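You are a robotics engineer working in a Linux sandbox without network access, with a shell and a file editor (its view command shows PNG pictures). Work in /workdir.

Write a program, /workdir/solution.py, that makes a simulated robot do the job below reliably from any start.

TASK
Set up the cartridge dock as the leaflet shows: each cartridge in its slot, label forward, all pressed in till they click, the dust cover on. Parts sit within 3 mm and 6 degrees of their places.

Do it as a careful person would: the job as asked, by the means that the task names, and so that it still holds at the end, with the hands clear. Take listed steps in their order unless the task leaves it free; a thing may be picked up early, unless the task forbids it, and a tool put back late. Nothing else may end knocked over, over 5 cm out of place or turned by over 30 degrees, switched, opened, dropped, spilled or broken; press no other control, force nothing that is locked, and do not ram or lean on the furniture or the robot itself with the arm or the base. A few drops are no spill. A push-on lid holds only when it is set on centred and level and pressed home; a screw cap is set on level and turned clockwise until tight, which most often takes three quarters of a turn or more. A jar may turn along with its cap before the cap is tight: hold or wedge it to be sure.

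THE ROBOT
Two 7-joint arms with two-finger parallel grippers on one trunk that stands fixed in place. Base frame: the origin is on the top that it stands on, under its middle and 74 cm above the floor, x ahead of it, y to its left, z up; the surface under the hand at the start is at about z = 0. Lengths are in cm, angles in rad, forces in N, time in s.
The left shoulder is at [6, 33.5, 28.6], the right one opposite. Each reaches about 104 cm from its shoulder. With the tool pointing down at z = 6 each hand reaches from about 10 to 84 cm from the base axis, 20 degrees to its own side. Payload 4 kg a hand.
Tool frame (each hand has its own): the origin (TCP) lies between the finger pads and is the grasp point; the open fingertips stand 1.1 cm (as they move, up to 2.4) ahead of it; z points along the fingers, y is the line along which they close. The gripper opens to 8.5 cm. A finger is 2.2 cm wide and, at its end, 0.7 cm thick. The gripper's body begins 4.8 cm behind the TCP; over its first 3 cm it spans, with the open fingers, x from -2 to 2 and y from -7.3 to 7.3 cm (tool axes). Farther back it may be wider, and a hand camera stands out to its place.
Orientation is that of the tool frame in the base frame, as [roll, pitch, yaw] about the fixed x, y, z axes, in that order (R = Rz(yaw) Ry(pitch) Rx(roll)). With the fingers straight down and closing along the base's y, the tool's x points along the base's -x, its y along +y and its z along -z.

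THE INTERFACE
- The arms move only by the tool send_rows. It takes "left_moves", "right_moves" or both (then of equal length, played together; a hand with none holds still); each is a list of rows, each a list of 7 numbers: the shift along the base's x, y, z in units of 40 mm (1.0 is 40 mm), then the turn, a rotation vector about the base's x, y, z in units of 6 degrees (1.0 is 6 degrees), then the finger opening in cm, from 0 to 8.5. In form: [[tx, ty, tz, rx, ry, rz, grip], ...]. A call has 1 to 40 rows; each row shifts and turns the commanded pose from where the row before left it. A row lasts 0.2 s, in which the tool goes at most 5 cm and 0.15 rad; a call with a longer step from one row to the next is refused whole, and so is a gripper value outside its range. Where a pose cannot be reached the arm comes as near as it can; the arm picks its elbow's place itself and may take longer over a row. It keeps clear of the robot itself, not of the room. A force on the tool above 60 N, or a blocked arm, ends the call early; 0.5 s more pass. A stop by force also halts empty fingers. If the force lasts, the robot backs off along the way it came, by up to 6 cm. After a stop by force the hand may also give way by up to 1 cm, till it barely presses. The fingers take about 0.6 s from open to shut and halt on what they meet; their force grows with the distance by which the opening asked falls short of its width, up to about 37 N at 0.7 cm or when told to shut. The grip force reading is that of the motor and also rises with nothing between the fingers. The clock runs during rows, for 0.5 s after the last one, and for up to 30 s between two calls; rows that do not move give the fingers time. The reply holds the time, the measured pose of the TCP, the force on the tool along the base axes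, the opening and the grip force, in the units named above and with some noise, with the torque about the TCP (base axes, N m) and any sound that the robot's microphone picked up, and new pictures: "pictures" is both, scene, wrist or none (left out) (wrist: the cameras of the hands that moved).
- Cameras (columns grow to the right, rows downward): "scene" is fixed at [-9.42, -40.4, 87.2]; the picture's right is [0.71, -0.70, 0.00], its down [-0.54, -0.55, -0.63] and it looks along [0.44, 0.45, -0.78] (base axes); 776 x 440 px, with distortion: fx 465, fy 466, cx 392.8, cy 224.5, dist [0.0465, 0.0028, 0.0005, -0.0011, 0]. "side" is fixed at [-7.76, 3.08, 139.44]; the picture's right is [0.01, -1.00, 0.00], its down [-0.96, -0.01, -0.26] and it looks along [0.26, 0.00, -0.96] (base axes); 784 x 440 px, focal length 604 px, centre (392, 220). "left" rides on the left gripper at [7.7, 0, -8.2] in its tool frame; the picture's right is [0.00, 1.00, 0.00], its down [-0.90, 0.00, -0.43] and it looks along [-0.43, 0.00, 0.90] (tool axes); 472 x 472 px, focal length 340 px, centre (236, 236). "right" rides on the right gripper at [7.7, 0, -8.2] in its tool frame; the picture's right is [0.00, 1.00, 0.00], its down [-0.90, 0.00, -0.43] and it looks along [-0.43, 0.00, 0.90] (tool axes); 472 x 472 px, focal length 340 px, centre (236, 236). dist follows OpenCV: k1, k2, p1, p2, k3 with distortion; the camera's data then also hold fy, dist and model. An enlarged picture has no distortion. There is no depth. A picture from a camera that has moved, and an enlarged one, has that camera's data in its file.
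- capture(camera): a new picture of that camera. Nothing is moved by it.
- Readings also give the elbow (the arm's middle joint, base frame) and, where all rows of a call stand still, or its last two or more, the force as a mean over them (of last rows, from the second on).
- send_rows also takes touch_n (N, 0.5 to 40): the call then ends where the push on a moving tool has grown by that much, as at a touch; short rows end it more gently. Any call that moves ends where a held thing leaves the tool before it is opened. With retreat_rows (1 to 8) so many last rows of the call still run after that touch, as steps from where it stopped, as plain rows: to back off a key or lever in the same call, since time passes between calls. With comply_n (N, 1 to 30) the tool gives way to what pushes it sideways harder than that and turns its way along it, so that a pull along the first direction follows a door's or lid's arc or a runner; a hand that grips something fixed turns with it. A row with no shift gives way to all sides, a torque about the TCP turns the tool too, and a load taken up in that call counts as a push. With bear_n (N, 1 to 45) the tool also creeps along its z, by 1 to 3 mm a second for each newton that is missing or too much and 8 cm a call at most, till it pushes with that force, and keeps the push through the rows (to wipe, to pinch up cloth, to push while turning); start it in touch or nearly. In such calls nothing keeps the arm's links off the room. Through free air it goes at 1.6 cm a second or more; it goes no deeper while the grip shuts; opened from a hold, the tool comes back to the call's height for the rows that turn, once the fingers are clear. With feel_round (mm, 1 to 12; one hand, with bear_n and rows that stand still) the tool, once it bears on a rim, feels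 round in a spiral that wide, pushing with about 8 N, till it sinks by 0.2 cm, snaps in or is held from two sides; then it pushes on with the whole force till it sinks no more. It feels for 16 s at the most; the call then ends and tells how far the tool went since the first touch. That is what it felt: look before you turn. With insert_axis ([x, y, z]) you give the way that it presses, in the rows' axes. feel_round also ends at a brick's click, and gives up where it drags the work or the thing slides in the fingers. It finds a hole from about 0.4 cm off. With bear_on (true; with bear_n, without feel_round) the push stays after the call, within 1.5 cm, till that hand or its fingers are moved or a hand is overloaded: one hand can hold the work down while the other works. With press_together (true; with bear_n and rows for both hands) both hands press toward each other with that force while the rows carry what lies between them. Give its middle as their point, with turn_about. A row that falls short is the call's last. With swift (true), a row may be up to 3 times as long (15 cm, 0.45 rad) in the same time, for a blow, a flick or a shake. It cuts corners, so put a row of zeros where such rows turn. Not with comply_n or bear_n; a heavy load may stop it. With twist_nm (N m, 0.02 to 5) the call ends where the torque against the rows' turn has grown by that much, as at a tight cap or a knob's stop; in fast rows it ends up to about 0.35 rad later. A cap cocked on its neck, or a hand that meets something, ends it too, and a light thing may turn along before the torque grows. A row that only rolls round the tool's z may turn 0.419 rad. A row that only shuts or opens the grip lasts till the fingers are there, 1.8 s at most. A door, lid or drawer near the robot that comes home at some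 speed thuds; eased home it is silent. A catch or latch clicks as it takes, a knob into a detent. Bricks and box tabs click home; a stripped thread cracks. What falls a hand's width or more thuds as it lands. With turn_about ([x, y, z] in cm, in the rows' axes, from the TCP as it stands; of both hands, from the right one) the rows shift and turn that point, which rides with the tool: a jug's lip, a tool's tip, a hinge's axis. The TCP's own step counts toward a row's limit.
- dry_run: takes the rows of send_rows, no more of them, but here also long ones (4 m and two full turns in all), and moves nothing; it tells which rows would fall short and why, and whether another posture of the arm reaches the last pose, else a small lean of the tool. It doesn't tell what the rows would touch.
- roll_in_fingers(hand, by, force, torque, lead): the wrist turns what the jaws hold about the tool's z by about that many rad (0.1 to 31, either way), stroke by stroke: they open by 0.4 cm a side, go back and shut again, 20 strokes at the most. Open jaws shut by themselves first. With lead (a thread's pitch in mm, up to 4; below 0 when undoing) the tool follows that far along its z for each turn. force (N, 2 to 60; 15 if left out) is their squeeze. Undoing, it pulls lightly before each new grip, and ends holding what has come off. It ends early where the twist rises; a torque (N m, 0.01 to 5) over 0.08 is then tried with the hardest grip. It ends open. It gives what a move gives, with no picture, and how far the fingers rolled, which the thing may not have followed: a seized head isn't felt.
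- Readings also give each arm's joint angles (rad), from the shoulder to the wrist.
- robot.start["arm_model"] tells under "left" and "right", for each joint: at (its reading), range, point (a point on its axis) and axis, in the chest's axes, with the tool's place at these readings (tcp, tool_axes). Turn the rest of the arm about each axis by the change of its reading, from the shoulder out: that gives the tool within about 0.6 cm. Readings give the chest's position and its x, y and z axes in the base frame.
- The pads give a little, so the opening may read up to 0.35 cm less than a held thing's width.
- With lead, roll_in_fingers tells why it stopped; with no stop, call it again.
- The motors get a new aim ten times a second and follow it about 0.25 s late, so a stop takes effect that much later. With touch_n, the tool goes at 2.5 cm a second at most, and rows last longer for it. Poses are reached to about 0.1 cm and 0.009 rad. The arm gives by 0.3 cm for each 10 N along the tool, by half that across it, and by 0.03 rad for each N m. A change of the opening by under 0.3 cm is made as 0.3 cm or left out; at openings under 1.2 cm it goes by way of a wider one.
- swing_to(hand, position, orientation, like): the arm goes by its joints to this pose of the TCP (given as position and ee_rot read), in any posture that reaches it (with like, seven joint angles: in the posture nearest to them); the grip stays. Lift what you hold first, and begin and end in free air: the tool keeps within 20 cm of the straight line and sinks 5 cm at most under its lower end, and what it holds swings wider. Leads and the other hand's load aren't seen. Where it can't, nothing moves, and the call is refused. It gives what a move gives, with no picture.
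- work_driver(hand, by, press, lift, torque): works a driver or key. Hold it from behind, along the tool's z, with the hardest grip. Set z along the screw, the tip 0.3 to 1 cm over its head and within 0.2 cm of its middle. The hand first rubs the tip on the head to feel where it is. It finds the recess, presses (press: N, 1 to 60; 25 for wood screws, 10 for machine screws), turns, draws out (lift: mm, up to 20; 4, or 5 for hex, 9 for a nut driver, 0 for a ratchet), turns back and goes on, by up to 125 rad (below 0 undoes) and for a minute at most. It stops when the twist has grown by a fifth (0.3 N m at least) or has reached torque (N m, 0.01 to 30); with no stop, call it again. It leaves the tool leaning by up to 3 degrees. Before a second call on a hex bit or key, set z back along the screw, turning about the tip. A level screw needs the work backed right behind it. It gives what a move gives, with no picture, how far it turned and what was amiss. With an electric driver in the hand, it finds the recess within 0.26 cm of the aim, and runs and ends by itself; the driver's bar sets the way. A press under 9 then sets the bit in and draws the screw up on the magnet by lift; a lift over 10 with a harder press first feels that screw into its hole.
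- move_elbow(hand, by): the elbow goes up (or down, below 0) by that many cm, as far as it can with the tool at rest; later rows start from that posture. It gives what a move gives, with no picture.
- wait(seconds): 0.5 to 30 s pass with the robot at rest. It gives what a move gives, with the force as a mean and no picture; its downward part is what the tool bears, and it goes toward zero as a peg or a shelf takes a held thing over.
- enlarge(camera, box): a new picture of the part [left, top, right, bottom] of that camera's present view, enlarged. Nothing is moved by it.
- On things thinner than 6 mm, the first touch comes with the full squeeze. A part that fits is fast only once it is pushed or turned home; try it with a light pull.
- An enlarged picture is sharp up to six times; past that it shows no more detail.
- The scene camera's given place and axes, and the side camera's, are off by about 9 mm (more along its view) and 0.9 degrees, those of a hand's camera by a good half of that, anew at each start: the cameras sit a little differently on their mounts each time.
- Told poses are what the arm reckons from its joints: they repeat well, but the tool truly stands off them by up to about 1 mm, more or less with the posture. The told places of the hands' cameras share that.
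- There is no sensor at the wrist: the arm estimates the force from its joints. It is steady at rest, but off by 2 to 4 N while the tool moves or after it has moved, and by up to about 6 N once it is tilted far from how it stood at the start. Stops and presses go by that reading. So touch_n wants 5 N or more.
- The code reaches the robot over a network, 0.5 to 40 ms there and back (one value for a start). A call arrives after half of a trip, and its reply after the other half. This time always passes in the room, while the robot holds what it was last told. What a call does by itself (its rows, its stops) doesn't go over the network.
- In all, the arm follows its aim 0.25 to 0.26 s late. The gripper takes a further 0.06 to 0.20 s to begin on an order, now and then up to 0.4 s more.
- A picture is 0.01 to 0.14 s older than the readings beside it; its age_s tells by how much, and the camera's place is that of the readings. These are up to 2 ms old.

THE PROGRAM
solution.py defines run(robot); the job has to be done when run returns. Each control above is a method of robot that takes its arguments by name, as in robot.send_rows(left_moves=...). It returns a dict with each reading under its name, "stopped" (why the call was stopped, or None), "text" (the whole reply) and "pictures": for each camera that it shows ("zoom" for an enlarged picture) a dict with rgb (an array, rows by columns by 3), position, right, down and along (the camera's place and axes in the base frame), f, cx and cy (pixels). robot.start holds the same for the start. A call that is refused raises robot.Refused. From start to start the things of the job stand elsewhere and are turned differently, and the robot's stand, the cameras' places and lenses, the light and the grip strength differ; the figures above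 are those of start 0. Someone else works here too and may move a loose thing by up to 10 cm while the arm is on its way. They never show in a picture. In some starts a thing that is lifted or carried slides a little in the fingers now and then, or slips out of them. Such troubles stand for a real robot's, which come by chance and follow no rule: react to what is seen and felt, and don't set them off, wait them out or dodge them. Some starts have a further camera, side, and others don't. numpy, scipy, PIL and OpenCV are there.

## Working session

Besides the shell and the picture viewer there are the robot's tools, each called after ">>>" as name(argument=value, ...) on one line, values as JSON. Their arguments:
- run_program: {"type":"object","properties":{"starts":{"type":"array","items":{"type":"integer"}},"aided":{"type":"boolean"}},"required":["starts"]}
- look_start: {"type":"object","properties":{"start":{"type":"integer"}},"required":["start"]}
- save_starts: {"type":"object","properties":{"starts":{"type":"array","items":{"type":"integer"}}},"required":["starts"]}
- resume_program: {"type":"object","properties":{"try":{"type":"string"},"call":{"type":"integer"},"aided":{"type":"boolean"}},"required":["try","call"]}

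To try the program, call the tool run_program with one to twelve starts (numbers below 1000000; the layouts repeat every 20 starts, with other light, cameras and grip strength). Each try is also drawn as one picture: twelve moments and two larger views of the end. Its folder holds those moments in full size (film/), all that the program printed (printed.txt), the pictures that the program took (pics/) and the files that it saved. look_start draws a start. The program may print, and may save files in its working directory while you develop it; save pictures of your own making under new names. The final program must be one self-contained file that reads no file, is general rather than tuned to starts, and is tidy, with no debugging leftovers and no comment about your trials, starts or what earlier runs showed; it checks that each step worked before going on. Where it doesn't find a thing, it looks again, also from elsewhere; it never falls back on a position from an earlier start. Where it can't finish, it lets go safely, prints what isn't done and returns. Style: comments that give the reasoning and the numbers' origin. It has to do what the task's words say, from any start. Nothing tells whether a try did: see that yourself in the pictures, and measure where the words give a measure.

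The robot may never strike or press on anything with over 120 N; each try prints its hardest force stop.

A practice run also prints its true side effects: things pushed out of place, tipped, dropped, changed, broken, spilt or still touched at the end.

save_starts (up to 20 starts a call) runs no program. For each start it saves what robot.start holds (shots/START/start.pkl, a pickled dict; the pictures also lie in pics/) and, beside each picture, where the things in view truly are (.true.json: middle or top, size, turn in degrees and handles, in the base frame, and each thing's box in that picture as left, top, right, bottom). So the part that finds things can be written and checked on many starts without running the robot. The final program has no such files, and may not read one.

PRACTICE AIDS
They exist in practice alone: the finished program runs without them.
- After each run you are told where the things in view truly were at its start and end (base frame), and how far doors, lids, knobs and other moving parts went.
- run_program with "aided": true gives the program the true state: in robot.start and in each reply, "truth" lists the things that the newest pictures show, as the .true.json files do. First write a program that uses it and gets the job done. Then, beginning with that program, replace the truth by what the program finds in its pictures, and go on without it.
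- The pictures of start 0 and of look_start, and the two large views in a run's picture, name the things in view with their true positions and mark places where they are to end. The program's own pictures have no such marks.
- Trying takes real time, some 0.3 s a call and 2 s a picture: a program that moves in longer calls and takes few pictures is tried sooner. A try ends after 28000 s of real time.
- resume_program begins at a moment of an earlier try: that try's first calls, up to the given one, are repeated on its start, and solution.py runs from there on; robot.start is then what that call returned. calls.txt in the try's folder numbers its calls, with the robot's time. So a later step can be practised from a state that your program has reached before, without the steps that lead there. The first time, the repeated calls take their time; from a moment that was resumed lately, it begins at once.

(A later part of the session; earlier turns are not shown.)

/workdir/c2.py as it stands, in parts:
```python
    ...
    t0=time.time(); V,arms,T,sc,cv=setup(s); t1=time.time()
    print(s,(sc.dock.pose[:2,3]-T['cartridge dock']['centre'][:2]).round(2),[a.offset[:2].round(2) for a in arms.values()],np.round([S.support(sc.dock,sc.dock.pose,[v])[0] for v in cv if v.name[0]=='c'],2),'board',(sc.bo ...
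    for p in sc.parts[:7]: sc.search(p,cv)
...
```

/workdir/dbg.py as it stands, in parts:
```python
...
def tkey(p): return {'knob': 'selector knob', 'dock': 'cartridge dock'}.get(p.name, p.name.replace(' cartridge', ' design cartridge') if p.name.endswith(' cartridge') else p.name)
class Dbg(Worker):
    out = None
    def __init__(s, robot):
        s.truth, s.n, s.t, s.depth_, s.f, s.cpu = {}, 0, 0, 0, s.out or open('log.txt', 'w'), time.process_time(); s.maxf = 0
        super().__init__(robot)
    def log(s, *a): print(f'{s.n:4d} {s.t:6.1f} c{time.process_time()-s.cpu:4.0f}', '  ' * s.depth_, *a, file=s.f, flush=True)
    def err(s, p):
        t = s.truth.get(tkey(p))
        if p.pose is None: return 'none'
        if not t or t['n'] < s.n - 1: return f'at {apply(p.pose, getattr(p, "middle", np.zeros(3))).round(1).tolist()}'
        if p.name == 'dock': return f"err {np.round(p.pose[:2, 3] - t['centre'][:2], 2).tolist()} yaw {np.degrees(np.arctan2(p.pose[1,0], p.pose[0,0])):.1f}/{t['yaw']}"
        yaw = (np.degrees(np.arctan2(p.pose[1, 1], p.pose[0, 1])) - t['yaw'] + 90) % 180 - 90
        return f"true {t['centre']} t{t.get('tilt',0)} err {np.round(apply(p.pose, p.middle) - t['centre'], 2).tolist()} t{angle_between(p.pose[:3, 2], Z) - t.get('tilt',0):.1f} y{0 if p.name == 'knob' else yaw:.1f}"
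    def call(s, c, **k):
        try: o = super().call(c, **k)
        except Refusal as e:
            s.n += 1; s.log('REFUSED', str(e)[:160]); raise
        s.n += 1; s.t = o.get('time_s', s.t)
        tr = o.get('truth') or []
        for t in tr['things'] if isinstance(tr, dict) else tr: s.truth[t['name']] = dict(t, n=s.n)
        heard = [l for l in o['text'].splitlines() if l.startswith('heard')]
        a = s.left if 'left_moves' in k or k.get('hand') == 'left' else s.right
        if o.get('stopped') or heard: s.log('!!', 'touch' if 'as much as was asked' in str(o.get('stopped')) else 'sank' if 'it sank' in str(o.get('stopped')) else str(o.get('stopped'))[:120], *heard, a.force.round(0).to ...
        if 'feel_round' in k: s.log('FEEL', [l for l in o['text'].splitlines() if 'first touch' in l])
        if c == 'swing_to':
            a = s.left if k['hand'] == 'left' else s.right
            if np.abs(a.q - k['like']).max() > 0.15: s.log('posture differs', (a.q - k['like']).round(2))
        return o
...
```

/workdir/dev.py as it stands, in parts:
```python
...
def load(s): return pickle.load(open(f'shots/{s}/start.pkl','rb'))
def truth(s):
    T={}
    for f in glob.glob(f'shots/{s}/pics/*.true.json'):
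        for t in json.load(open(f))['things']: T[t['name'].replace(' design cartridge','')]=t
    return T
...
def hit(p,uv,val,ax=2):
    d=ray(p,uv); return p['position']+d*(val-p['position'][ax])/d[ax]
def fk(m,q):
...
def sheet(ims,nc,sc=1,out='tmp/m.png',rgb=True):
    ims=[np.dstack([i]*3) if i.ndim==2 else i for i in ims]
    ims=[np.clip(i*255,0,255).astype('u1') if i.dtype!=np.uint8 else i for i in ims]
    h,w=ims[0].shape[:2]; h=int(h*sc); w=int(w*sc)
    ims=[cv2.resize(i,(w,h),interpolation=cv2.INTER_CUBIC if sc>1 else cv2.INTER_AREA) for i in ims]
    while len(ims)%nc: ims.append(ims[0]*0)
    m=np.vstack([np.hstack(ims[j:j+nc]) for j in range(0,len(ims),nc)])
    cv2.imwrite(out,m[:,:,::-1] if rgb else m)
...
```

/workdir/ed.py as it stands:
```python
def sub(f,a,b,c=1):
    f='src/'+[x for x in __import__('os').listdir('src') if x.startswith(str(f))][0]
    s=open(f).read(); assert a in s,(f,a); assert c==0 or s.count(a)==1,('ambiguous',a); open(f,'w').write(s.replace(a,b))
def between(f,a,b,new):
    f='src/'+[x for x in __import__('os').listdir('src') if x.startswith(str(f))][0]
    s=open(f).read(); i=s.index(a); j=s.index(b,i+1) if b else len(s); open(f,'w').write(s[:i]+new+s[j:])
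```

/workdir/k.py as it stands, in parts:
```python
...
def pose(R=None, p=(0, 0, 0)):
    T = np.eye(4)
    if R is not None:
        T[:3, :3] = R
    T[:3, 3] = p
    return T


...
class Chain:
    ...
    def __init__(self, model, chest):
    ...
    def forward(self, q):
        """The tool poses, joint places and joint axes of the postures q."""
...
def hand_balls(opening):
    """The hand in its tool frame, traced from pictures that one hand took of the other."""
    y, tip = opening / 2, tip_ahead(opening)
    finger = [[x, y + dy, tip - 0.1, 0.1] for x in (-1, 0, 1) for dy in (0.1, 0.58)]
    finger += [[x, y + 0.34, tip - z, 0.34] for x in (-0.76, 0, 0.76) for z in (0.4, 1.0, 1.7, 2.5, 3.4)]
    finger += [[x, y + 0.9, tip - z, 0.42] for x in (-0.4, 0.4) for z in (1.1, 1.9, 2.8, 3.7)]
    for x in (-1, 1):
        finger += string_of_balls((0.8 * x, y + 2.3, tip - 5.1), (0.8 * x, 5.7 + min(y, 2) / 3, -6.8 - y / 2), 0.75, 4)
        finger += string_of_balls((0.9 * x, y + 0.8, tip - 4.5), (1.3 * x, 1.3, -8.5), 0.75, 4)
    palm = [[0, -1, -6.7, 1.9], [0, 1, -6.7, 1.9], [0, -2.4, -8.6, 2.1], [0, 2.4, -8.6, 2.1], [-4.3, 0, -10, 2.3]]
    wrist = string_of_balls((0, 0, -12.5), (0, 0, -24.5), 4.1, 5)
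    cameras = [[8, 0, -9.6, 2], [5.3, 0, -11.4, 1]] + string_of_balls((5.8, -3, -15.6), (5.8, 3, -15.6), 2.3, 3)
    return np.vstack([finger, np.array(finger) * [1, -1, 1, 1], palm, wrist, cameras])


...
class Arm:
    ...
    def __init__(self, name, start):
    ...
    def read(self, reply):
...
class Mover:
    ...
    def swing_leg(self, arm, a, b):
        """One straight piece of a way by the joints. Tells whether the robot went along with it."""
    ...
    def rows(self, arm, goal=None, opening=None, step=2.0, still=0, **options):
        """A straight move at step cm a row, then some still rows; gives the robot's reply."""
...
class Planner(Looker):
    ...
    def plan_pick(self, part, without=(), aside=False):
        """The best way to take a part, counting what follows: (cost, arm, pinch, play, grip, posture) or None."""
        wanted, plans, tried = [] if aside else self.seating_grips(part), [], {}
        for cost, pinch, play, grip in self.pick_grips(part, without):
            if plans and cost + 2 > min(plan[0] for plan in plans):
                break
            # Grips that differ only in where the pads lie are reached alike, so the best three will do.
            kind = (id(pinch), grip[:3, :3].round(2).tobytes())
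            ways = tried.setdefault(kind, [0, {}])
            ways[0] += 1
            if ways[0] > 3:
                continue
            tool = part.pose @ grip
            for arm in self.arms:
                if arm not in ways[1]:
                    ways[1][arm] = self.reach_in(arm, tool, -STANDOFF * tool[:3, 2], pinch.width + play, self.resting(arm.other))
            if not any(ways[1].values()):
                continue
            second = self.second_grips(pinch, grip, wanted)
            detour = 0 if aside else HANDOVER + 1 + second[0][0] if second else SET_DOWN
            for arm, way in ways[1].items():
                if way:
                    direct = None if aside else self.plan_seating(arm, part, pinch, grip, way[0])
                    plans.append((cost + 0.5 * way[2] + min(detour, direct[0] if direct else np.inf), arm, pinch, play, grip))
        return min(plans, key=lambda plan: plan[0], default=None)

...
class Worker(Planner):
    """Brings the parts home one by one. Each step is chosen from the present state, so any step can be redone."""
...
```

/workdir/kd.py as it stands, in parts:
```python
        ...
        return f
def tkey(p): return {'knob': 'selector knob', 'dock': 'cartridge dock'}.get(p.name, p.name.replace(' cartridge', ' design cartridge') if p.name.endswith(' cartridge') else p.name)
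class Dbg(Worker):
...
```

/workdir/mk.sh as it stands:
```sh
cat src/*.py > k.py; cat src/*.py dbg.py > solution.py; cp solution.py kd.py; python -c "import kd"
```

View /workdir/tmp/m.png

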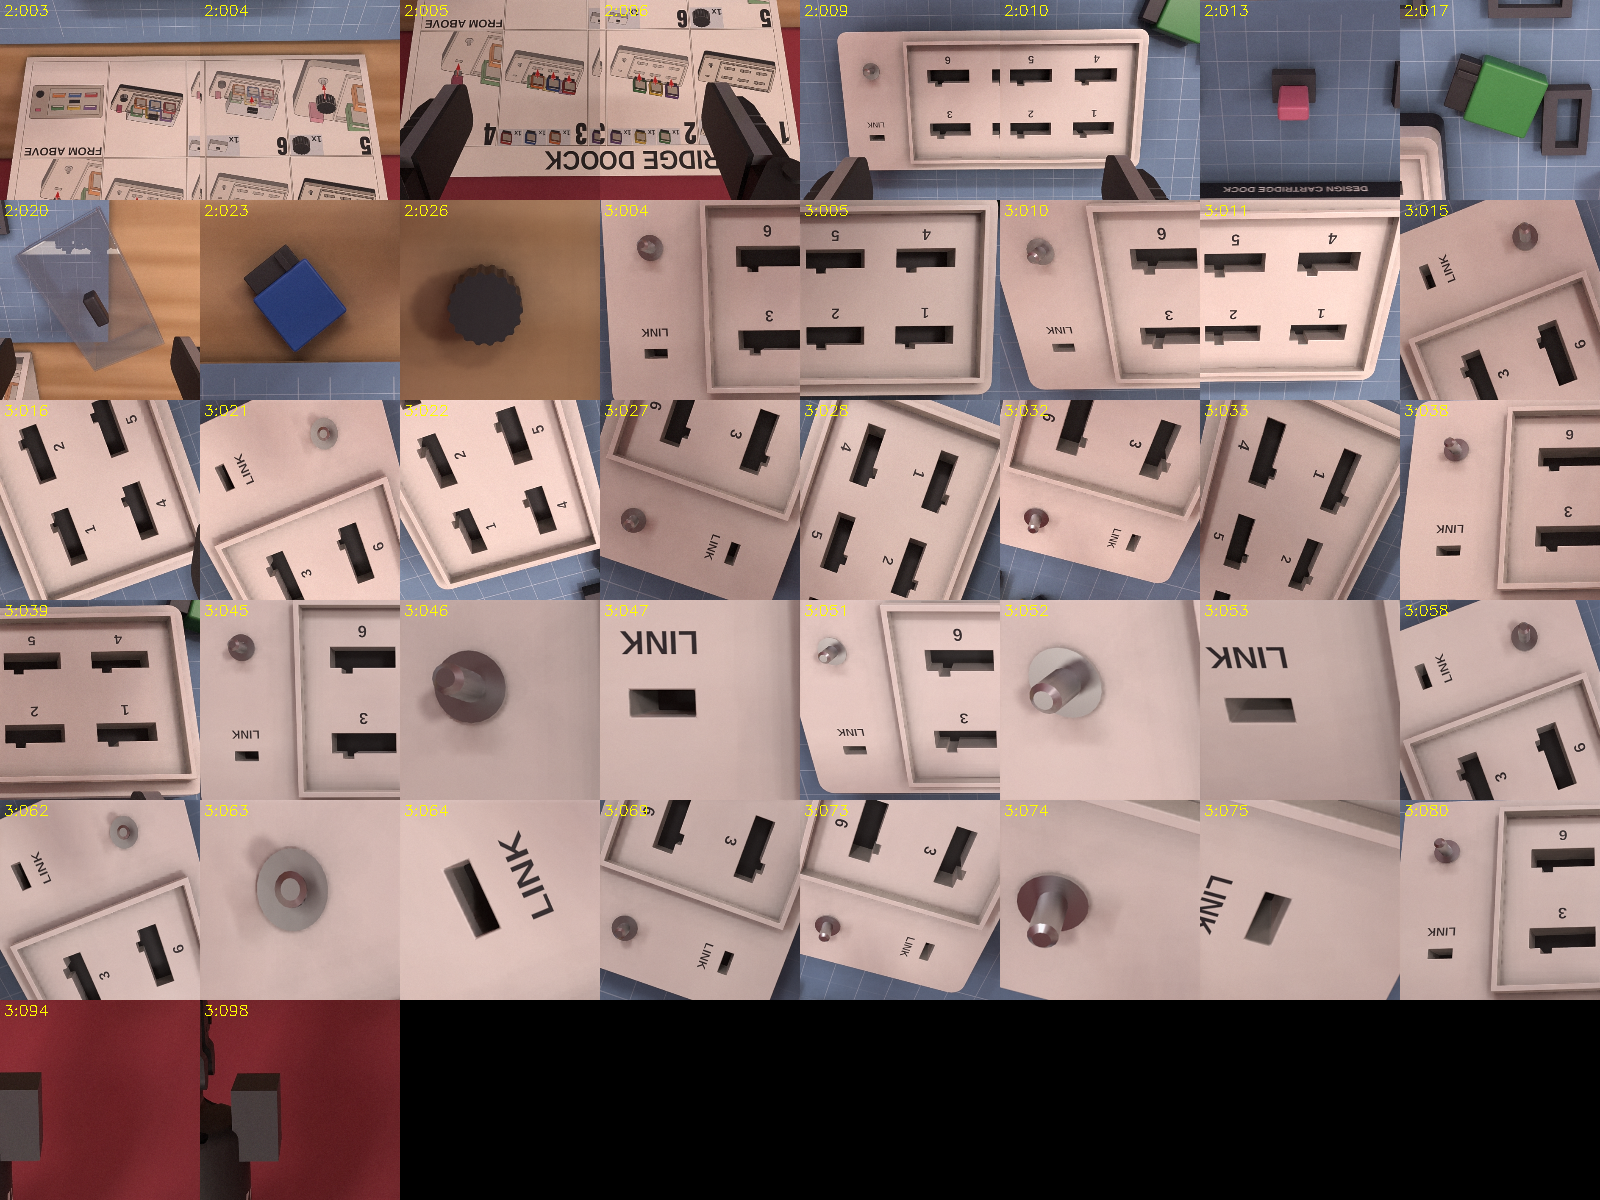

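>>> save_starts(starts=[123457,999983,500004,77771,31415,864202])

```text
shots/123457: start.pkl, pics/000_scene.true.json, pics/000_right.true.json, pics/000_left.true.json, pics/000_side.true.json
shots/999983: start.pkl, pics/000_scene.true.json, pics/000_right.true.json, pics/000_left.true.json, pics/000_side.true.json
shots/500004: start.pkl, pics/000_scene.true.json, pics/000_right.true.json, pics/000_left.true.json, pics/000_side.true.json
shots/77771: start.pkl, pics/000_scene.true.json, pics/000_right.true.json, pics/000_left.true.json, pics/000_side.true.json
shots/31415: start.pkl, pics/000_scene.true.json, pics/000_right.true.json, pics/000_left.true.json, pics/000_side.true.json
shots/864202: start.pkl, pics/000_scene.true.json, pics/000_right.true.json, pics/000_left.true.json, pics/000_side.true.json
```

```bash
cd /workdir; python - <<'E'
from dev import *
ims=[]
for s in [0,1,5,9,13,17,123457, 999983, 500004, 77771, 31415, 864202]:
    p=load(s)['pictures']['scene']; T=truth(s); c=np.array(T['dock leaflet']['centre'])
    u,v=np.meshgrid(np.linspace(22,-22,400),np.linspace(16,-16,290))
    up=np.array([np.sin(np.radians(27)),0,np.cos(np.radians(27))])
    P=c+u[...,None]*[0,1,0]+v[...,None]*up-[2.5,0,0]
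    d=P-p['position']; x=d@p['right']/(d@p['along']); y=d@p['down']/(d@p['along'])
    ims.append(cv2.putText(cv2.remap(p['rgb'],(x*p['f']+p['cx']).astype('f4'),(y*p['f']+p['cy']).astype('f4'),cv2.INTER_CUBIC),str(s),(3,15),0,.5,(0,255,255)))
    if s>100: print(s,{k:(t['centre'],t.get('tilt',0)) for k,t in T.items() if k in('purple','cartridge dock','selector knob')}, list(load(s)['pictures']))
sheet(ims,4,1)
E
```

```text
123457 {'purple': ([25.6, 4.2, 1.7], 90), 'selector knob': ([15.5, -24.1, 1.4], 26), 'cartridge dock': ([36.0, 8.0, 3.2], 0)} ['scene', 'right', 'left', 'side']
999983 {'purple': ([14.0, 19.3, 1.2], 90), 'selector knob': ([20.6, -29.9, 0.9], 0), 'cartridge dock': ([36.0, 8.0, 3.2], 0)} ['scene', 'right', 'left', 'side']
500004 {'purple': ([23.3, 24.3, 1.7], 90), 'selector knob': ([17.5, -33.3, 1.8], 0), 'cartridge dock': ([36.0, -2.0, 3.2], 0)} ['scene', 'right', 'left', 'side']
77771 {'purple': ([17.9, 27.9, 1.7], 90), 'selector knob': ([19.4, -20.7, 1.8], 0), 'cartridge dock': ([36.0, 8.0, 3.2], 0)} ['scene', 'right', 'left', 'side']
31415 {'purple': ([17.5, -11.8, 1.7], 90), 'selector knob': ([23.0, -24.5, 1.8], 0), 'cartridge dock': ([36.0, 3.0, 3.2], 0)} ['scene', 'right', 'left', 'side']
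864202 {'purple': ([26.4, 34.8, 1.7], 90), 'selector knob': ([19.2, -25.8, 1.5], 30), 'cartridge dock': ([36.0, 8.0, 3.2], 0)} ['scene', 'right', 'left', 'side']
```

View /workdir/tmp/m.png

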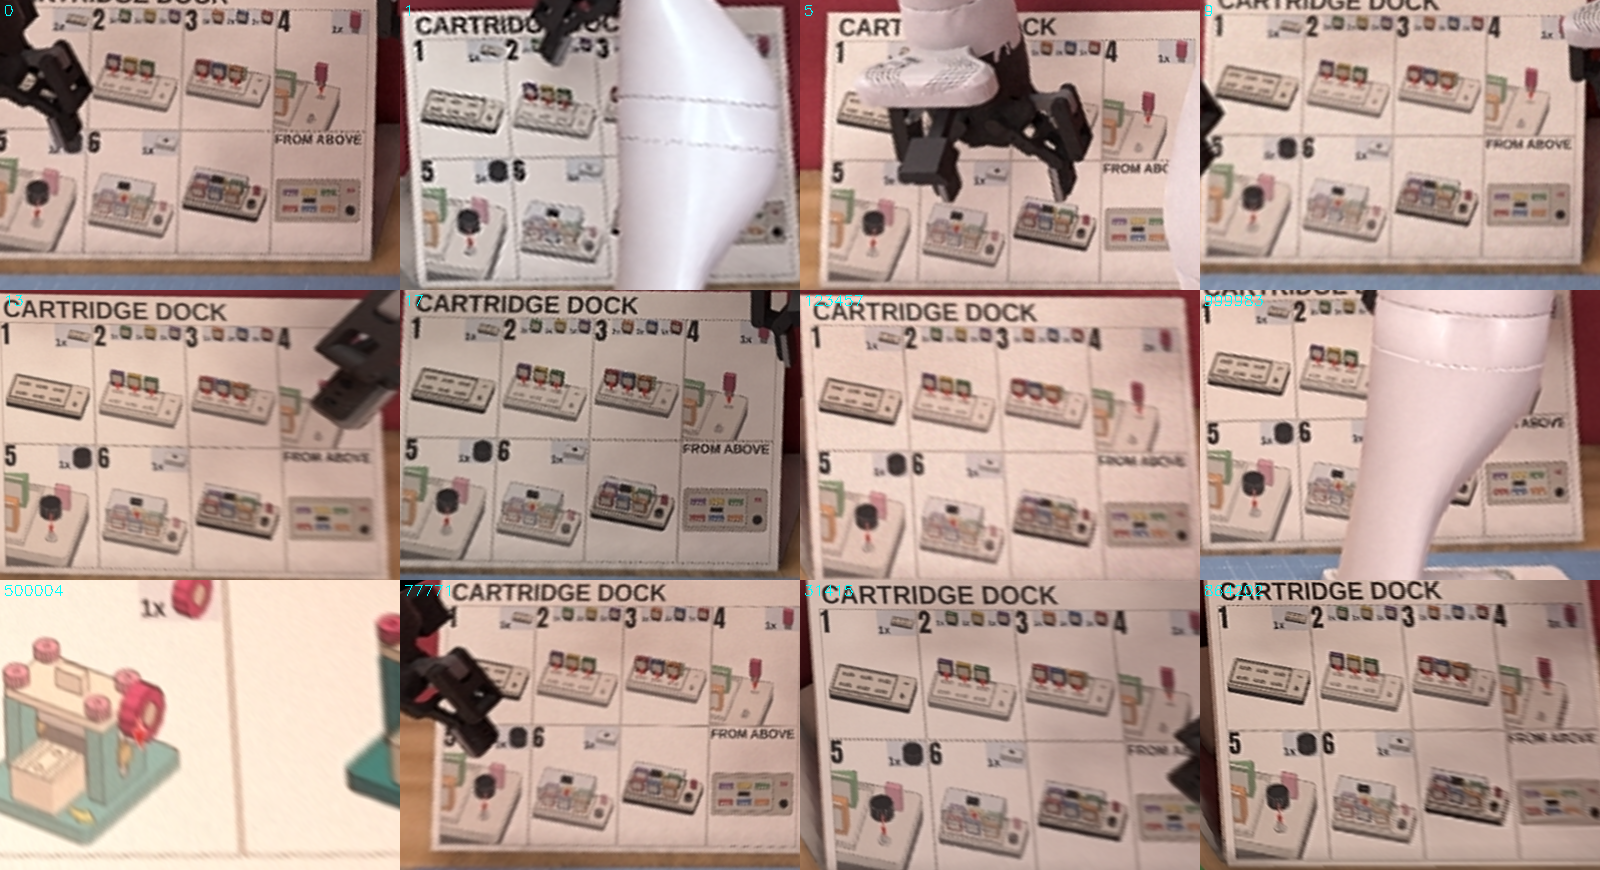

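```bash
cd /workdir; python - <<'E'
from dev import *
ims=[]
for s in [500004,4]:
    P=load(s)['pictures']; print(s,P['scene']['position'],P['scene']['along'])
    ims+=[cv2.resize(P[c]['rgb'],(776,440)) for c in('scene','side') if c in P]
print([(s,load(s)['pictures']['scene']['position'].round(0).tolist()) for s in range(20)])
sheet(ims,2,1)
E
```

```text
500004 [ 49.7   75.35 109.17] [-0.204 -0.599 -0.774]
4 [35.46 53.51 81.86] [-0.055 -0.618 -0.784]
[(0, [-9.0, -40.0, 87.0]), (1, [-63.0, 113.0, 106.0]), (2, [46.0, 94.0, 102.0]), (3, [46.0, 99.0, 97.0]), (4, [35.0, 54.0, 82.0]), (5, [-16.0, -34.0, 78.0]), (6, [29.0, 68.0, 81.0]), (7, [38.0, 91.0, 109.0]), (8, [44.0, 75.0, 65.0]), (9, [-3.0, -42.0, 88.0]), (10, [42.0, 67.0, 70.0]), (11, [1.0, -48.0, 86.0]), (12, [31.0, 72.0, 76.0]), (13, [18.0, 70.0, 63.0]), (14, [28.0, 61.0, 80.0]), (15, [-12.0, -38.0, 86.0]), (16, [37.0, 50.0, 86.0]), (17, [-21.0, -40.0, 77.0]), (18, [-13.0, -29.0, 82.0]), (19, [50.0, 79.0, 66.0])]
```

View /workdir/tmp/m.png

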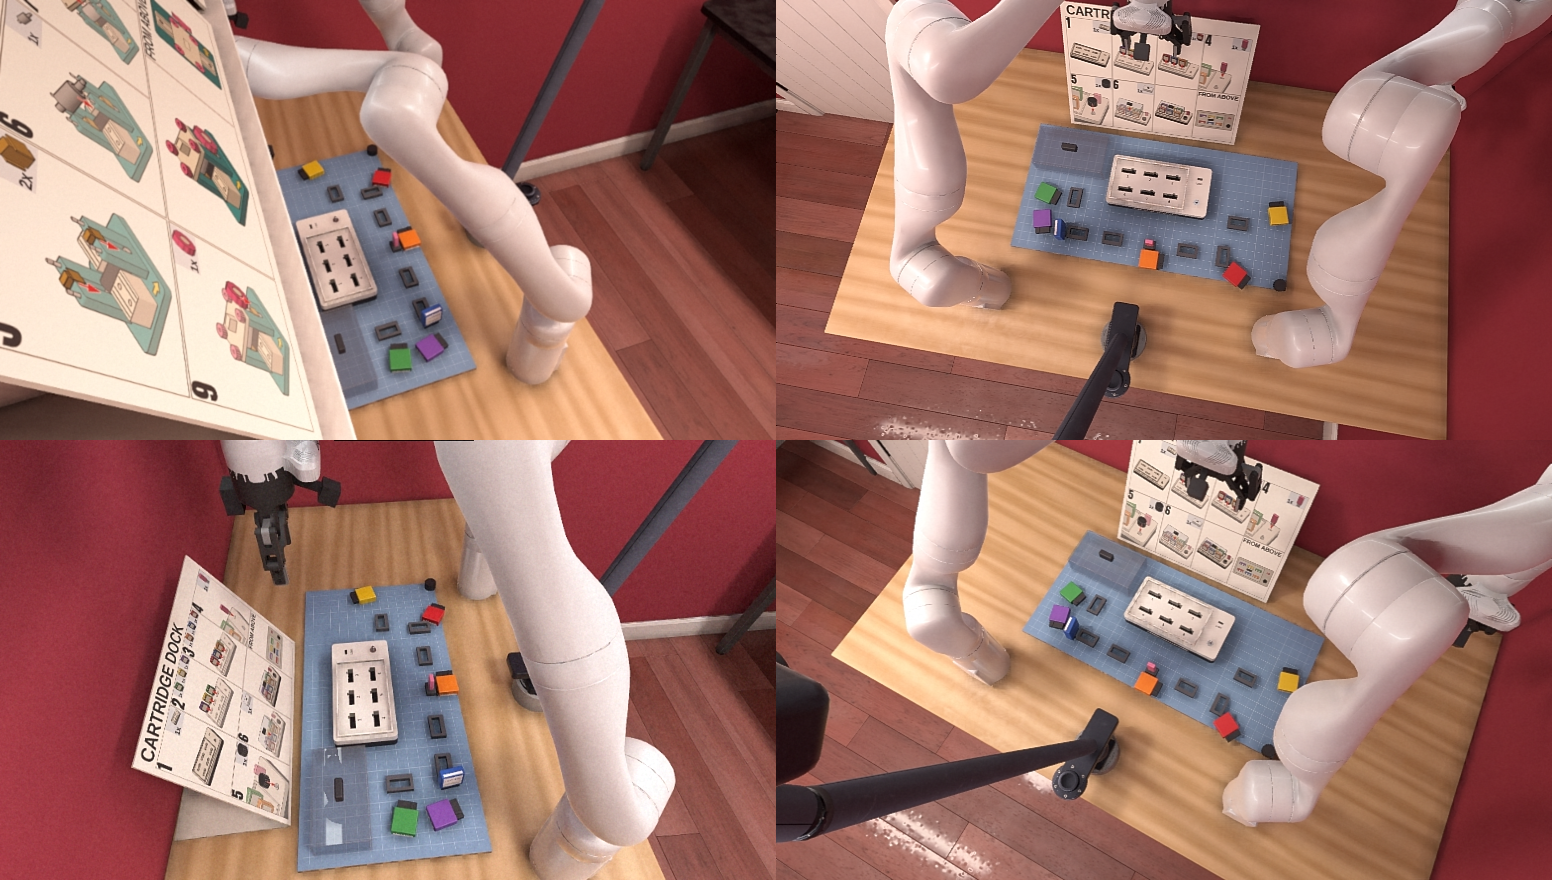

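```bash
cd /workdir; cat > src/00_head.py <<'E'
"""Sets up the cartridge dock as its leaflet shows.

The leaflet's order is: the back row (purple, yellow, green), the front row (red, blue, orange), the link
stick, the selector knob and the dust cover.

The hand cameras survey the table and are calibrated on the dock. Each part is then measured from close by,
by fitting its model to the edges in three pictures, and taken by a grip for which there is room. A part that
lies down goes to the other hand, or is stood up on the board, so that it can be pressed in from above with its
label forward. Over the dock, the grip and the dock are measured once more, and the part is let go only when it
has clicked home. Whatever does not work out raises a Setback, after which the program looks again and goes on
from the state that it finds.
"""
import contextlib
import functools
import itertools

import cv2
import numpy as np
from scipy import ndimage
from scipy.spatial.distance import cdist
from scipy.spatial.transform import Rotation as Rot
E
python - <<'E'
from ed import *
sub(80,'(cost, arm, pinch, play, grip, posture) or None','(cost, arm, pinch, play, grip) or None')
s=open('dbg.py').read()
s=s.replace("class Dbg(Worker):\n","CHAOS = 0.2\nclass Dbg(Worker):\n")
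s=s.replace("        super().__init__(robot)\n","        super().__init__(robot); s.drops = {}; s.rng = np.random.default_rng(int(np.abs(robot.start['left_joint angles']).sum() * 1000 + 10 * np.abs(robot.start['right_position']).sum()))\n")
s=s.replace("    def err(s, p):","""    def swing_leg(s, arm, a, b):
        p = arm.held
        if p and s.drops.get(p.name, 0) < (2 if p.name == 'knob' else 1) and s.rng.random() < CHAOS * (0.6 if 'cart' in p.name else 1.5):
            s.drops[p.name] = s.drops.get(p.name, 0) + 1
            Worker.swing_leg(s, arm, a, a + s.rng.uniform(.1, 1) * (b - a))
            s.log('CHAOS drop', p.name, p.pose[:3, 3].round(1))
            s.rows(arm, opening=arm.gap + 2, still=5); s.rows(arm, opening=0, still=3)
            s.log('CHAOS: still held?')
        return Worker.swing_leg(s, arm, a, b)
    def err(s, p):""")
open('dbg.py','w').write(s)
E
sh mk.sh; head -30 k.py | tail -12; awk 'length>125' k.py | wc -l; python -m pyflakes k.py 2>&1 | head -3
```

```text
from scipy import ndimage
from scipy.spatial.distance import cdist
from scipy.spatial.transform import Rotation as Rot
# ----------------------------------------------------------------------------- geometry
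# Poses are 4 x 4 matrices, lengths are in cm, and angles are in degrees unless they are joint angles.
X, Y, Z = np.eye(3)


def unit(v):
    v = np.asarray(v, float)
    return v / (np.linalg.norm(v, axis=-1, keepdims=True) + 1e-12)

10
python3.13: No module named pyflakes
```

>>> run_program(starts=[41,61,62,63,64,65,66,67,68,69], aided=true)

```text
start 41: the program ran to its end; ended at 1718 s after 1013 calls; force stops 0; side effects: none; picture: runs/019_start41/film.png
truly, at the start (base frame, cm): dust cover middle [44.0, 34.6, 4.3], turned -80.0 degrees; purple design cartridge middle [18.0, -6.5, 1.7], turned -177.0 degrees; yellow design cartridge middle [28.2, -23.4, 1.7], turned 93.0 degrees; green design cartridge middle [27.2, 25.0, 3.7], turned -167.0 degrees; red design cartridge middle [13.8, 15.5, 1.1], turned 93.0 degrees; blue design cartridge middle [24.1, -0.2, 1.7], turned -58.0 degrees; orange design cartridge middle [13.7, -21.1, 1.2], turned 121.0 degrees; link stick middle [22.0, 3.0, 3.2], turned -90.0 degrees; selector knob middle [17.9, -33.9, 0.9], turned -131.0 degrees; dock leaflet middle [60.2, 1.0, 13.3], turned -90.0 degrees; cartridge dock middle [36.0, 3.0, 3.2], turned -90.0 degrees; blue project board middle [32.5, 3.0, 1.0], turned -90.0 degrees
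truly, at the end (base frame, cm): dust cover middle [36.0, 5.4, 7.7], turned -90.0 degrees; purple design cartridge middle [38.3, 10.8, 5.7], turned -90.0 degrees; yellow design cartridge middle [38.3, 5.4, 5.7], turned -90.0 degrees; green design cartridge middle [38.3, 0.0, 5.7], turned -90.0 degrees; red design cartridge middle [33.7, 10.8, 5.7], turned -90.0 degrees; blue design cartridge middle [33.7, 5.4, 5.7], turned -90.0 degrees; orange design cartridge middle [33.7, 0.0, 5.7], turned -90.0 degrees; link stick middle [39.0, -6.4, 5.2], turned -90.0 degrees; selector knob middle [33.2, -6.4, 5.3], turned -129.0 degrees
undone [] setbacks [1, 1, 0, 1, 1, 1, 0, 2, 1] time 1718 cpu 125

start 61: the program ran to its end; ended at 1330 s after 847 calls; force stops 0; side effects: none; picture: runs/019_start61/film.png
truly, at the start (base frame, cm): dust cover middle [44.0, 34.6, 4.3], turned -80.0 degrees; purple design cartridge middle [18.0, -6.5, 1.7], turned -177.0 degrees; yellow design cartridge middle [28.2, -23.4, 1.7], turned 93.0 degrees; green design cartridge middle [27.2, 25.0, 3.7], turned -167.0 degrees; red design cartridge middle [13.8, 15.5, 1.1], turned 93.0 degrees; blue design cartridge middle [24.1, -0.2, 1.7], turned -58.0 degrees; orange design cartridge middle [13.7, -21.1, 1.2], turned 121.0 degrees; link stick middle [22.0, 3.0, 3.2], turned -90.0 degrees; selector knob middle [17.9, -33.9, 0.9], turned -131.0 degrees; cartridge dock middle [36.0, 3.0, 3.2], turned -90.0 degrees; blue project board middle [32.5, 3.0, 1.0], turned -90.0 degrees; dock leaflet middle [60.2, 1.0, 13.3], turned -90.0 degrees
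truly, at the end (base frame, cm): dust cover middle [44.0, 34.6, 4.3], turned -80.0 degrees; purple design cartridge middle [38.3, 10.8, 5.7], turned -90.0 degrees; yellow design cartridge middle [38.3, 5.4, 5.7], turned -90.0 degrees; green design cartridge middle [38.3, 0.0, 5.7], turned -90.0 degrees; red design cartridge middle [33.7, 10.8, 5.7], turned -90.0 degrees; blue design cartridge middle [33.7, 5.4, 5.7], turned -90.0 degrees; orange design cartridge middle [33.7, 0.0, 5.7], turned -90.0 degrees; link stick middle [26.1, -2.1, 1.4], turned -99.0 degrees; selector knob middle [17.9, -33.9, 0.9], turned -131.0 degrees
undone ['link stick', 'knob', 'dust cover'] setbacks [2, 0, 1, 1, 1, 1, 13, 0, 0] time 1330 cpu 86

start 62: the program ran to its end; ended at 2882 s after 1750 calls; force stops 0; side effects: cd purple is still touched; picture: runs/019_start62/film.png
truly, at the start (base frame, cm): dust cover middle [41.0, 30.5, 4.3], turned -90.0 degrees; purple design cartridge middle [26.4, 34.8, 1.7], turned -95.0 degrees; yellow design cartridge middle [27.3, -17.5, 1.7], turned 111.0 degrees; green design cartridge middle [50.1, 35.1, 1.3], turned -88.0 degrees; red design cartridge middle [18.3, 14.5, 1.7], turned 180.0 degrees; blue design cartridge middle [23.5, 28.7, 3.7], turned 152.0 degrees; orange design cartridge middle [19.3, 5.0, 1.7], turned -93.0 degrees; link stick middle [22.0, 8.0, 3.2], turned -90.0 degrees; selector knob middle [19.2, -25.8, 1.5], turned -141.0 degrees; dock leaflet middle [59.5, 8.0, 13.3], turned -90.0 degrees; cartridge dock middle [36.0, 8.0, 3.2], turned -90.0 degrees; blue project board middle [32.5, 8.0, 1.0], turned -90.0 degrees
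truly, at the end (base frame, cm): dust cover middle [41.0, 30.5, 4.3], turned -90.0 degrees; purple design cartridge middle [29.9, 42.5, 49.0], turned 88.0 degrees; yellow design cartridge middle [27.3, -17.5, 1.7], turned 111.0 degrees; green design cartridge middle [50.1, 35.1, 1.3], turned -88.0 degrees; red design cartridge middle [18.3, 14.5, 1.7], turned 180.0 degrees; blue design cartridge middle [23.5, 28.7, 3.7], turned 152.0 degrees; orange design cartridge middle [19.3, 5.0, 1.7], turned -93.0 degrees; link stick middle [22.0, 8.0, 3.2], turned -90.0 degrees; selector knob middle [19.2, -25.8, 1.5], turned -141.0 degrees
Setback: there is no place to set the purple cartridge down.
Setback: there is no place to set the purple cartridge down.
undone ['purple cartridge', 'yellow cartridge', 'green cartridge', 'red cartridge', 'blue cartridge', 'orange cartridge', 'link stick', 'knob', 'dust cover'] setbacks [13, 0, 0, 0, 0, 0, 0, 0, 0] time 2882 cpu 530

start 63: the program ran to its end; ended at 1400 s after 904 calls; force stops 0; side effects: none; picture: runs/019_start63/film.png
truly, at the start (base frame, cm): dust cover middle [47.2, 38.7, 4.0], turned 158.0 degrees; purple design cartridge middle [14.0, 19.3, 1.2], turned -45.0 degrees; yellow design cartridge middle [30.8, -20.8, 1.7], turned -142.0 degrees; green design cartridge middle [30.8, 34.5, 1.7], turned -51.0 degrees; red design cartridge middle [15.1, 0.4, 1.4], turned -100.0 degrees; blue design cartridge middle [26.9, 23.9, 1.7], turned -111.0 degrees; orange design cartridge middle [17.1, 11.7, 1.7], turned -13.0 degrees; link stick middle [22.0, 8.0, 3.2], turned -90.0 degrees; selector knob middle [20.6, -29.9, 0.9], turned 102.0 degrees; dock leaflet middle [59.9, 7.9, 13.3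], turned -89.0 degrees; cartridge dock middle [36.0, 8.0, 3.2], turned -90.0 degrees; blue project board middle [32.5, 8.0, 1.0], turned -90.0 degrees
truly, at the end (base frame, cm): dust cover middle [36.1, 10.3, 7.7], turned 90.0 degrees; purple design cartridge middle [38.3, 15.8, 5.7], turned -90.0 degrees; yellow design cartridge middle [38.3, 10.4, 5.7], turned -90.0 degrees; green design cartridge middle [38.3, 5.0, 5.7], turned -90.0 degrees; red design cartridge middle [33.7, 15.8, 5.7], turned -89.0 degrees; blue design cartridge middle [33.7, 10.4, 5.7], turned -90.0 degrees; orange design cartridge middle [33.7, 5.0, 5.7], turned -90.0 degrees; link stick middle [39.0, -1.4, 5.2], turned -90.0 degrees; selector knob middle [33.2, -1.4, 5.3], turned 128.0 degrees
undone [] setbacks [1, 0, 1, 1, 1, 0, 0, 2, 1] time 1400 cpu 88

start 64: the program ran to its end; ended at 1367 s after 818 calls; force stops 0; side effects: none; picture: runs/019_start64/film.png
truly, at the start (base frame, cm): dust cover middle [41.0, 20.5, 4.3], turned -90.0 degrees; purple design cartridge middle [23.3, 24.3, 1.7], turned 105.0 degrees; yellow design cartridge middle [34.5, -31.1, 1.7], turned -76.0 degrees; green design cartridge middle [30.2, 24.4, 1.7], turned 165.0 degrees; red design cartridge middle [18.0, -23.3, 1.7], turned 150.0 degrees; blue design cartridge middle [21.6, 19.1, 3.7], turned -172.0 degrees; orange design cartridge middle [18.5, -3.1, 1.7], turned -179.0 degrees; link stick middle [22.0, -2.0, 3.2], turned -90.0 degrees; selector knob middle [17.5, -33.3, 1.8], turned 83.0 degrees; dock leaflet middle [59.9, 2.5, 13.3], turned -89.0 degrees; cartridge dock middle [36.0, -2.0, 3.2], turned -90.0 degrees; blue project board middle [32.5,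 -2.0, 1.0], turned -90.0 degrees
truly, at the end (base frame, cm): dust cover middle [35.9, 0.4, 7.7], turned -90.0 degrees; purple design cartridge middle [38.3, 5.8, 5.7], turned -90.0 degrees; yellow design cartridge middle [38.3, 0.4, 5.7], turned -90.0 degrees; green design cartridge middle [38.3, -5.0, 5.7], turned -90.0 degrees; red design cartridge middle [33.6, 5.8, 5.7], turned -89.0 degrees; blue design cartridge middle [33.7, 0.4, 5.7], turned -90.0 degrees; orange design cartridge middle [33.7, -5.0, 5.7], turned -90.0 degrees; link stick middle [39.0, -11.4, 5.2], turned -90.0 degrees; selector knob middle [33.2, -11.4, 5.3], turned 166.0 degrees
undone [] setbacks [1, 0, 1, 0, 0, 0, 1, 2, 1] time 1367 cpu 82

start 65: the program ran to its end; ended at 2323 s after 1492 calls; force stops 0; side effects: none; picture: runs/019_start65/film.png
truly, at the start (base frame, cm): dust cover middle [41.0, 30.5, 4.3], turned -90.0 degrees; purple design cartridge middle [26.2, 16.8, 1.7], turned 166.0 degrees; yellow design cartridge middle [27.5, -2.1, 1.7], turned 0.0 degrees; green design cartridge middle [31.4, 37.3, 1.7], turned 129.0 degrees; red design cartridge middle [18.4, 20.8, 1.7], turned -81.0 degrees; blue design cartridge middle [23.7, 30.0, 1.7], turned -91.0 degrees; orange design cartridge middle [12.8, 7.8, 0.8], turned 86.0 degrees; link stick middle [22.0, 8.0, 3.2], turned -90.0 degrees; selector knob middle [11.7, -21.2, 0.9], turned 52.0 degrees; cartridge dock middle [36.0, 8.0, 3.2], turned -90.0 degrees; blue project board middle [32.5, 8.0, 1.0], turned -90.0 degrees; dock leaflet middle [60.1, 6.9, 13.3], turned -91.0 degrees
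truly, at the end (base frame, cm): dust cover middle [47.9, 18.0, 4.1], turned -91.0 degrees; purple design cartridge middle [38.3, 15.8, 5.7], turned -90.0 degrees; yellow design cartridge middle [38.3, 10.4, 5.7], turned -90.0 degrees; green design cartridge middle [38.3, 5.0, 5.7], turned -90.0 degrees; red design cartridge middle [33.7, 15.8, 5.7], turned -90.0 degrees; blue design cartridge middle [33.7, 10.4, 5.7], turned -90.0 degrees; orange design cartridge middle [33.7, 5.0, 5.7], turned -90.0 degrees; link stick middle [39.0, -1.4, 5.2], turned -90.0 degrees; selector knob middle [33.2, -1.4, 5.3], turned 62.0 degrees
undone ['dust cover'] setbacks [1, 2, 1, 1, 1, 0, 0, 0, 13] time 2323 cpu 159

start 66: the program ran to its end; ended at 3196 s after 2012 calls; force stops 0; side effects: none; picture: runs/019_start66/film.png
truly, at the start (base frame, cm): dust cover middle [34.3, 39.2, 4.3], turned -9.0 degrees; purple design cartridge middle [15.9, 18.4, 1.6], turned -122.0 degrees; yellow design cartridge middle [38.9, -14.0, 1.7], turned -75.0 degrees; green design cartridge middle [26.9, 24.3, 1.7], turned 39.0 degrees; red design cartridge middle [25.3, 18.7, 3.7], turned -95.0 degrees; blue design cartridge middle [27.0, 8.4, 1.7], turned 83.0 degrees; orange design cartridge middle [25.2, -24.5, 1.7], turned 161.0 degrees; link stick middle [22.0, 8.0, 3.2], turned -90.0 degrees; selector knob middle [10.7, -19.2, 0.9], turned 16.0 degrees; dock leaflet middle [59.5, 8.0, 13.3], turned -90.0 degrees; cartridge dock middle [36.0, 8.0, 3.2], turned -90.0 degrees; blue project board middle [32.5, 8.0, 1.0], turned -90.0 degrees
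truly, at the end (base frame, cm): dust cover middle [35.8, 10.0, 8.0], turned -90.0 degrees; purple design cartridge middle [38.2, 15.7, 5.7], turned -90.0 degrees; yellow design cartridge middle [38.2, 10.3, 5.7], turned -90.0 degrees; green design cartridge middle [38.2, 4.9, 5.7], turned -91.0 degrees; red design cartridge middle [33.7, 15.7, 5.7], turned -90.0 degrees; blue design cartridge middle [33.7, 10.3, 5.7], turned -91.0 degrees; orange design cartridge middle [33.6, 4.9, 5.7], turned -90.0 degrees; link stick middle [38.9, -1.5, 5.2], turned -90.0 degrees; selector knob middle [33.1, -1.5, 5.3], turned -173.0 degrees
undone ['yellow cartridge', 'dust cover'] setbacks [4, 13, 0, 1, 4, 3, 0, 3, 2] time 3196 cpu 174

start 67: the program ran to its end; ended at 1282 s after 799 calls; force stops 0; side effects: none; picture: runs/019_start67/film.png
truly, at the start (base frame, cm): dust cover middle [43.0, 39.7, 4.3], turned 74.0 degrees; purple design cartridge middle [18.7, 31.0, 1.7], turned -94.0 degrees; yellow design cartridge middle [33.8, -16.6, 1.7], turned 39.0 degrees; green design cartridge middle [28.4, 31.8, 1.7], turned 93.0 degrees; red design cartridge middle [18.9, -16.3, 1.7], turned 110.0 degrees; blue design cartridge middle [14.8, 20.9, 1.3], turned 59.0 degrees; orange design cartridge middle [24.4, 22.4, 3.7], turned 38.0 degrees; link stick middle [22.0, 8.0, 3.2], turned -90.0 degrees; selector knob middle [16.8, -26.1, 1.4], turned 26.0 degrees; dock leaflet middle [59.5, 8.0, 13.3], turned -90.0 degrees; cartridge dock middle [36.0, 8.0, 3.2], turned -90.0 degrees; blue project board middle [32.5, 8.0, 1.0], turned -90.0 degrees
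truly, at the end (base frame, cm): dust cover middle [43.0, 39.7, 4.3], turned 74.0 degrees; purple design cartridge middle [38.3, 15.8, 5.7], turned -91.0 degrees; yellow design cartridge middle [38.3, 10.4, 5.7], turned -90.0 degrees; green design cartridge middle [38.3, 5.0, 5.7], turned -90.0 degrees; red design cartridge middle [33.7, 15.8, 5.7], turned -90.0 degrees; blue design cartridge middle [33.7, 10.4, 5.7], turned -90.0 degrees; orange design cartridge middle [33.7, 5.0, 5.7], turned -90.0 degrees; link stick middle [39.0, -1.4, 5.2], turned -90.0 degrees; selector knob middle [25.7, -8.6, 2.3], turned 180.0 degrees
undone ['knob', 'dust cover'] setbacks [0, 1, 1, 0, 0, 1, 0, 13, 0] time 1282 cpu 77

start 68: the program ran to its end; ended at 1232 s after 775 calls; force stops 0; side effects: none; picture: runs/019_start68/film.png
truly, at the start (base frame, cm): dust cover middle [40.0, 30.5, 4.3], turned -81.0 degrees; purple design cartridge middle [20.6, -10.1, 3.7], turned 150.0 degrees; yellow design cartridge middle [26.1, -19.5, 1.7], turned 173.0 degrees; green design cartridge middle [30.5, 23.0, 3.7], turned 0.0 degrees; red design cartridge middle [26.0, -2.5, 1.7], turned 176.0 degrees; blue design cartridge middle [20.3, 26.1, 1.7], turned 119.0 degrees; orange design cartridge middle [13.2, 0.9, 0.8], turned -175.0 degrees; link stick middle [22.0, 3.0, 3.2], turned -90.0 degrees; selector knob middle [21.8, -30.9, 1.4], turned 146.0 degrees; cartridge dock middle [36.0, 3.0, 3.2], turned -90.0 degrees; blue project board middle [32.5, 3.0, 1.0], turned -90.0 degrees; dock leaflet middle [59.5, 3.0, 13.3], turned -90.0 degrees
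truly, at the end (base frame, cm): dust cover middle [40.0, 30.5, 4.3], turned -81.0 degrees; purple design cartridge middle [38.3, 10.8, 5.7], turned -90.0 degrees; yellow design cartridge middle [38.3, 5.4, 5.7], turned -90.0 degrees; green design cartridge middle [38.3, 0.0, 5.7], turned -90.0 degrees; red design cartridge middle [33.7, 10.8, 5.7], turned -90.0 degrees; blue design cartridge middle [33.7, 5.4, 5.7], turned -90.0 degrees; orange design cartridge middle [33.7, 0.0, 5.7], turned -90.0 degrees; link stick middle [32.0, 0.0, 5.2], turned -27.0 degrees; selector knob middle [21.8, -30.9, 1.4], turned 146.0 degrees
undone ['link stick', 'knob', 'dust cover'] setbacks [0, 0, 0, 2, 1, 1, 13, 0, 0] time 1232 cpu 70

start 69: the program ran to its end; ended at 162 s after 93 calls; force stops 0; side effects: none; picture: runs/019_start69/film.png
truly, at the start (base frame, cm): dust cover middle [30.6, 37.8, 4.3], turned -166.0 degrees; purple design cartridge middle [14.9, 7.1, 1.3], turned 134.0 degrees; yellow design cartridge middle [29.8, -18.3, 1.7], turned 162.0 degrees; green design cartridge middle [49.3, 36.2, 1.5], turned -126.0 degrees; red design cartridge middle [18.3, -4.9, 1.7], turned 0.0 degrees; blue design cartridge middle [16.3, 19.1, 1.7], turned -114.0 degrees; orange design cartridge middle [12.0, -16.6, 0.8], turned 125.0 degrees; link stick middle [22.0, 8.0, 3.2], turned -90.0 degrees; selector knob middle [18.3, -25.8, 1.5], turned 2.0 degrees; dock leaflet middle [59.5, 8.0, 13.3], turned -90.0 degrees; cartridge dock middle [36.0, 8.0, 3.2], turned -90.0 degrees; blue project board middle [32.5, 8.0, 1.0], turned -90.0 degrees
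truly, at the end (base frame, cm): dust cover middle [30.6, 37.8, 4.3], turned -167.0 degrees; purple design cartridge middle [21.1, -6.4, 3.1], turned 117.0 degrees; yellow design cartridge middle [29.8, -18.3, 1.7], turned 162.0 degrees; green design cartridge middle [49.3, 36.2, 1.5], turned -126.0 degrees; red design cartridge middle [18.3, -4.9, 1.7], turned 0.0 degrees; blue design cartridge middle [16.3, 19.1, 1.7], turned -114.0 degrees; orange design cartridge middle [12.0, -16.6, 0.8], turned 125.0 degrees; link stick middle [22.0, 8.0, 3.2], turned -90.0 degrees; selector knob middle [18.3, -25.8, 1.5], turned 2.0 degrees; cartridge dock middle [36.0, 8.0, 3.2], turned -90.0 degrees; blue project board middle [32.5, 8.0, 1.0], turned -90.0 degrees; dock leaflet middle [59.5, 8.0, 13.3], turned -90.0 degrees
Setback: there is no place to set the purple cartridge down.
Setback: there is no place to set the purple cartridge down.
Setback: the purple cartridge slipped out of the right hand.
undone ['purple cartridge', 'yellow cartridge', 'green cartridge', 'red cartridge', 'blue cartridge', 'orange cartridge', 'link stick', 'knob', 'dust cover'] setbacks [13, 0, 0, 0, 0, 0, 0, 0, 0] time 162 cpu 23
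```

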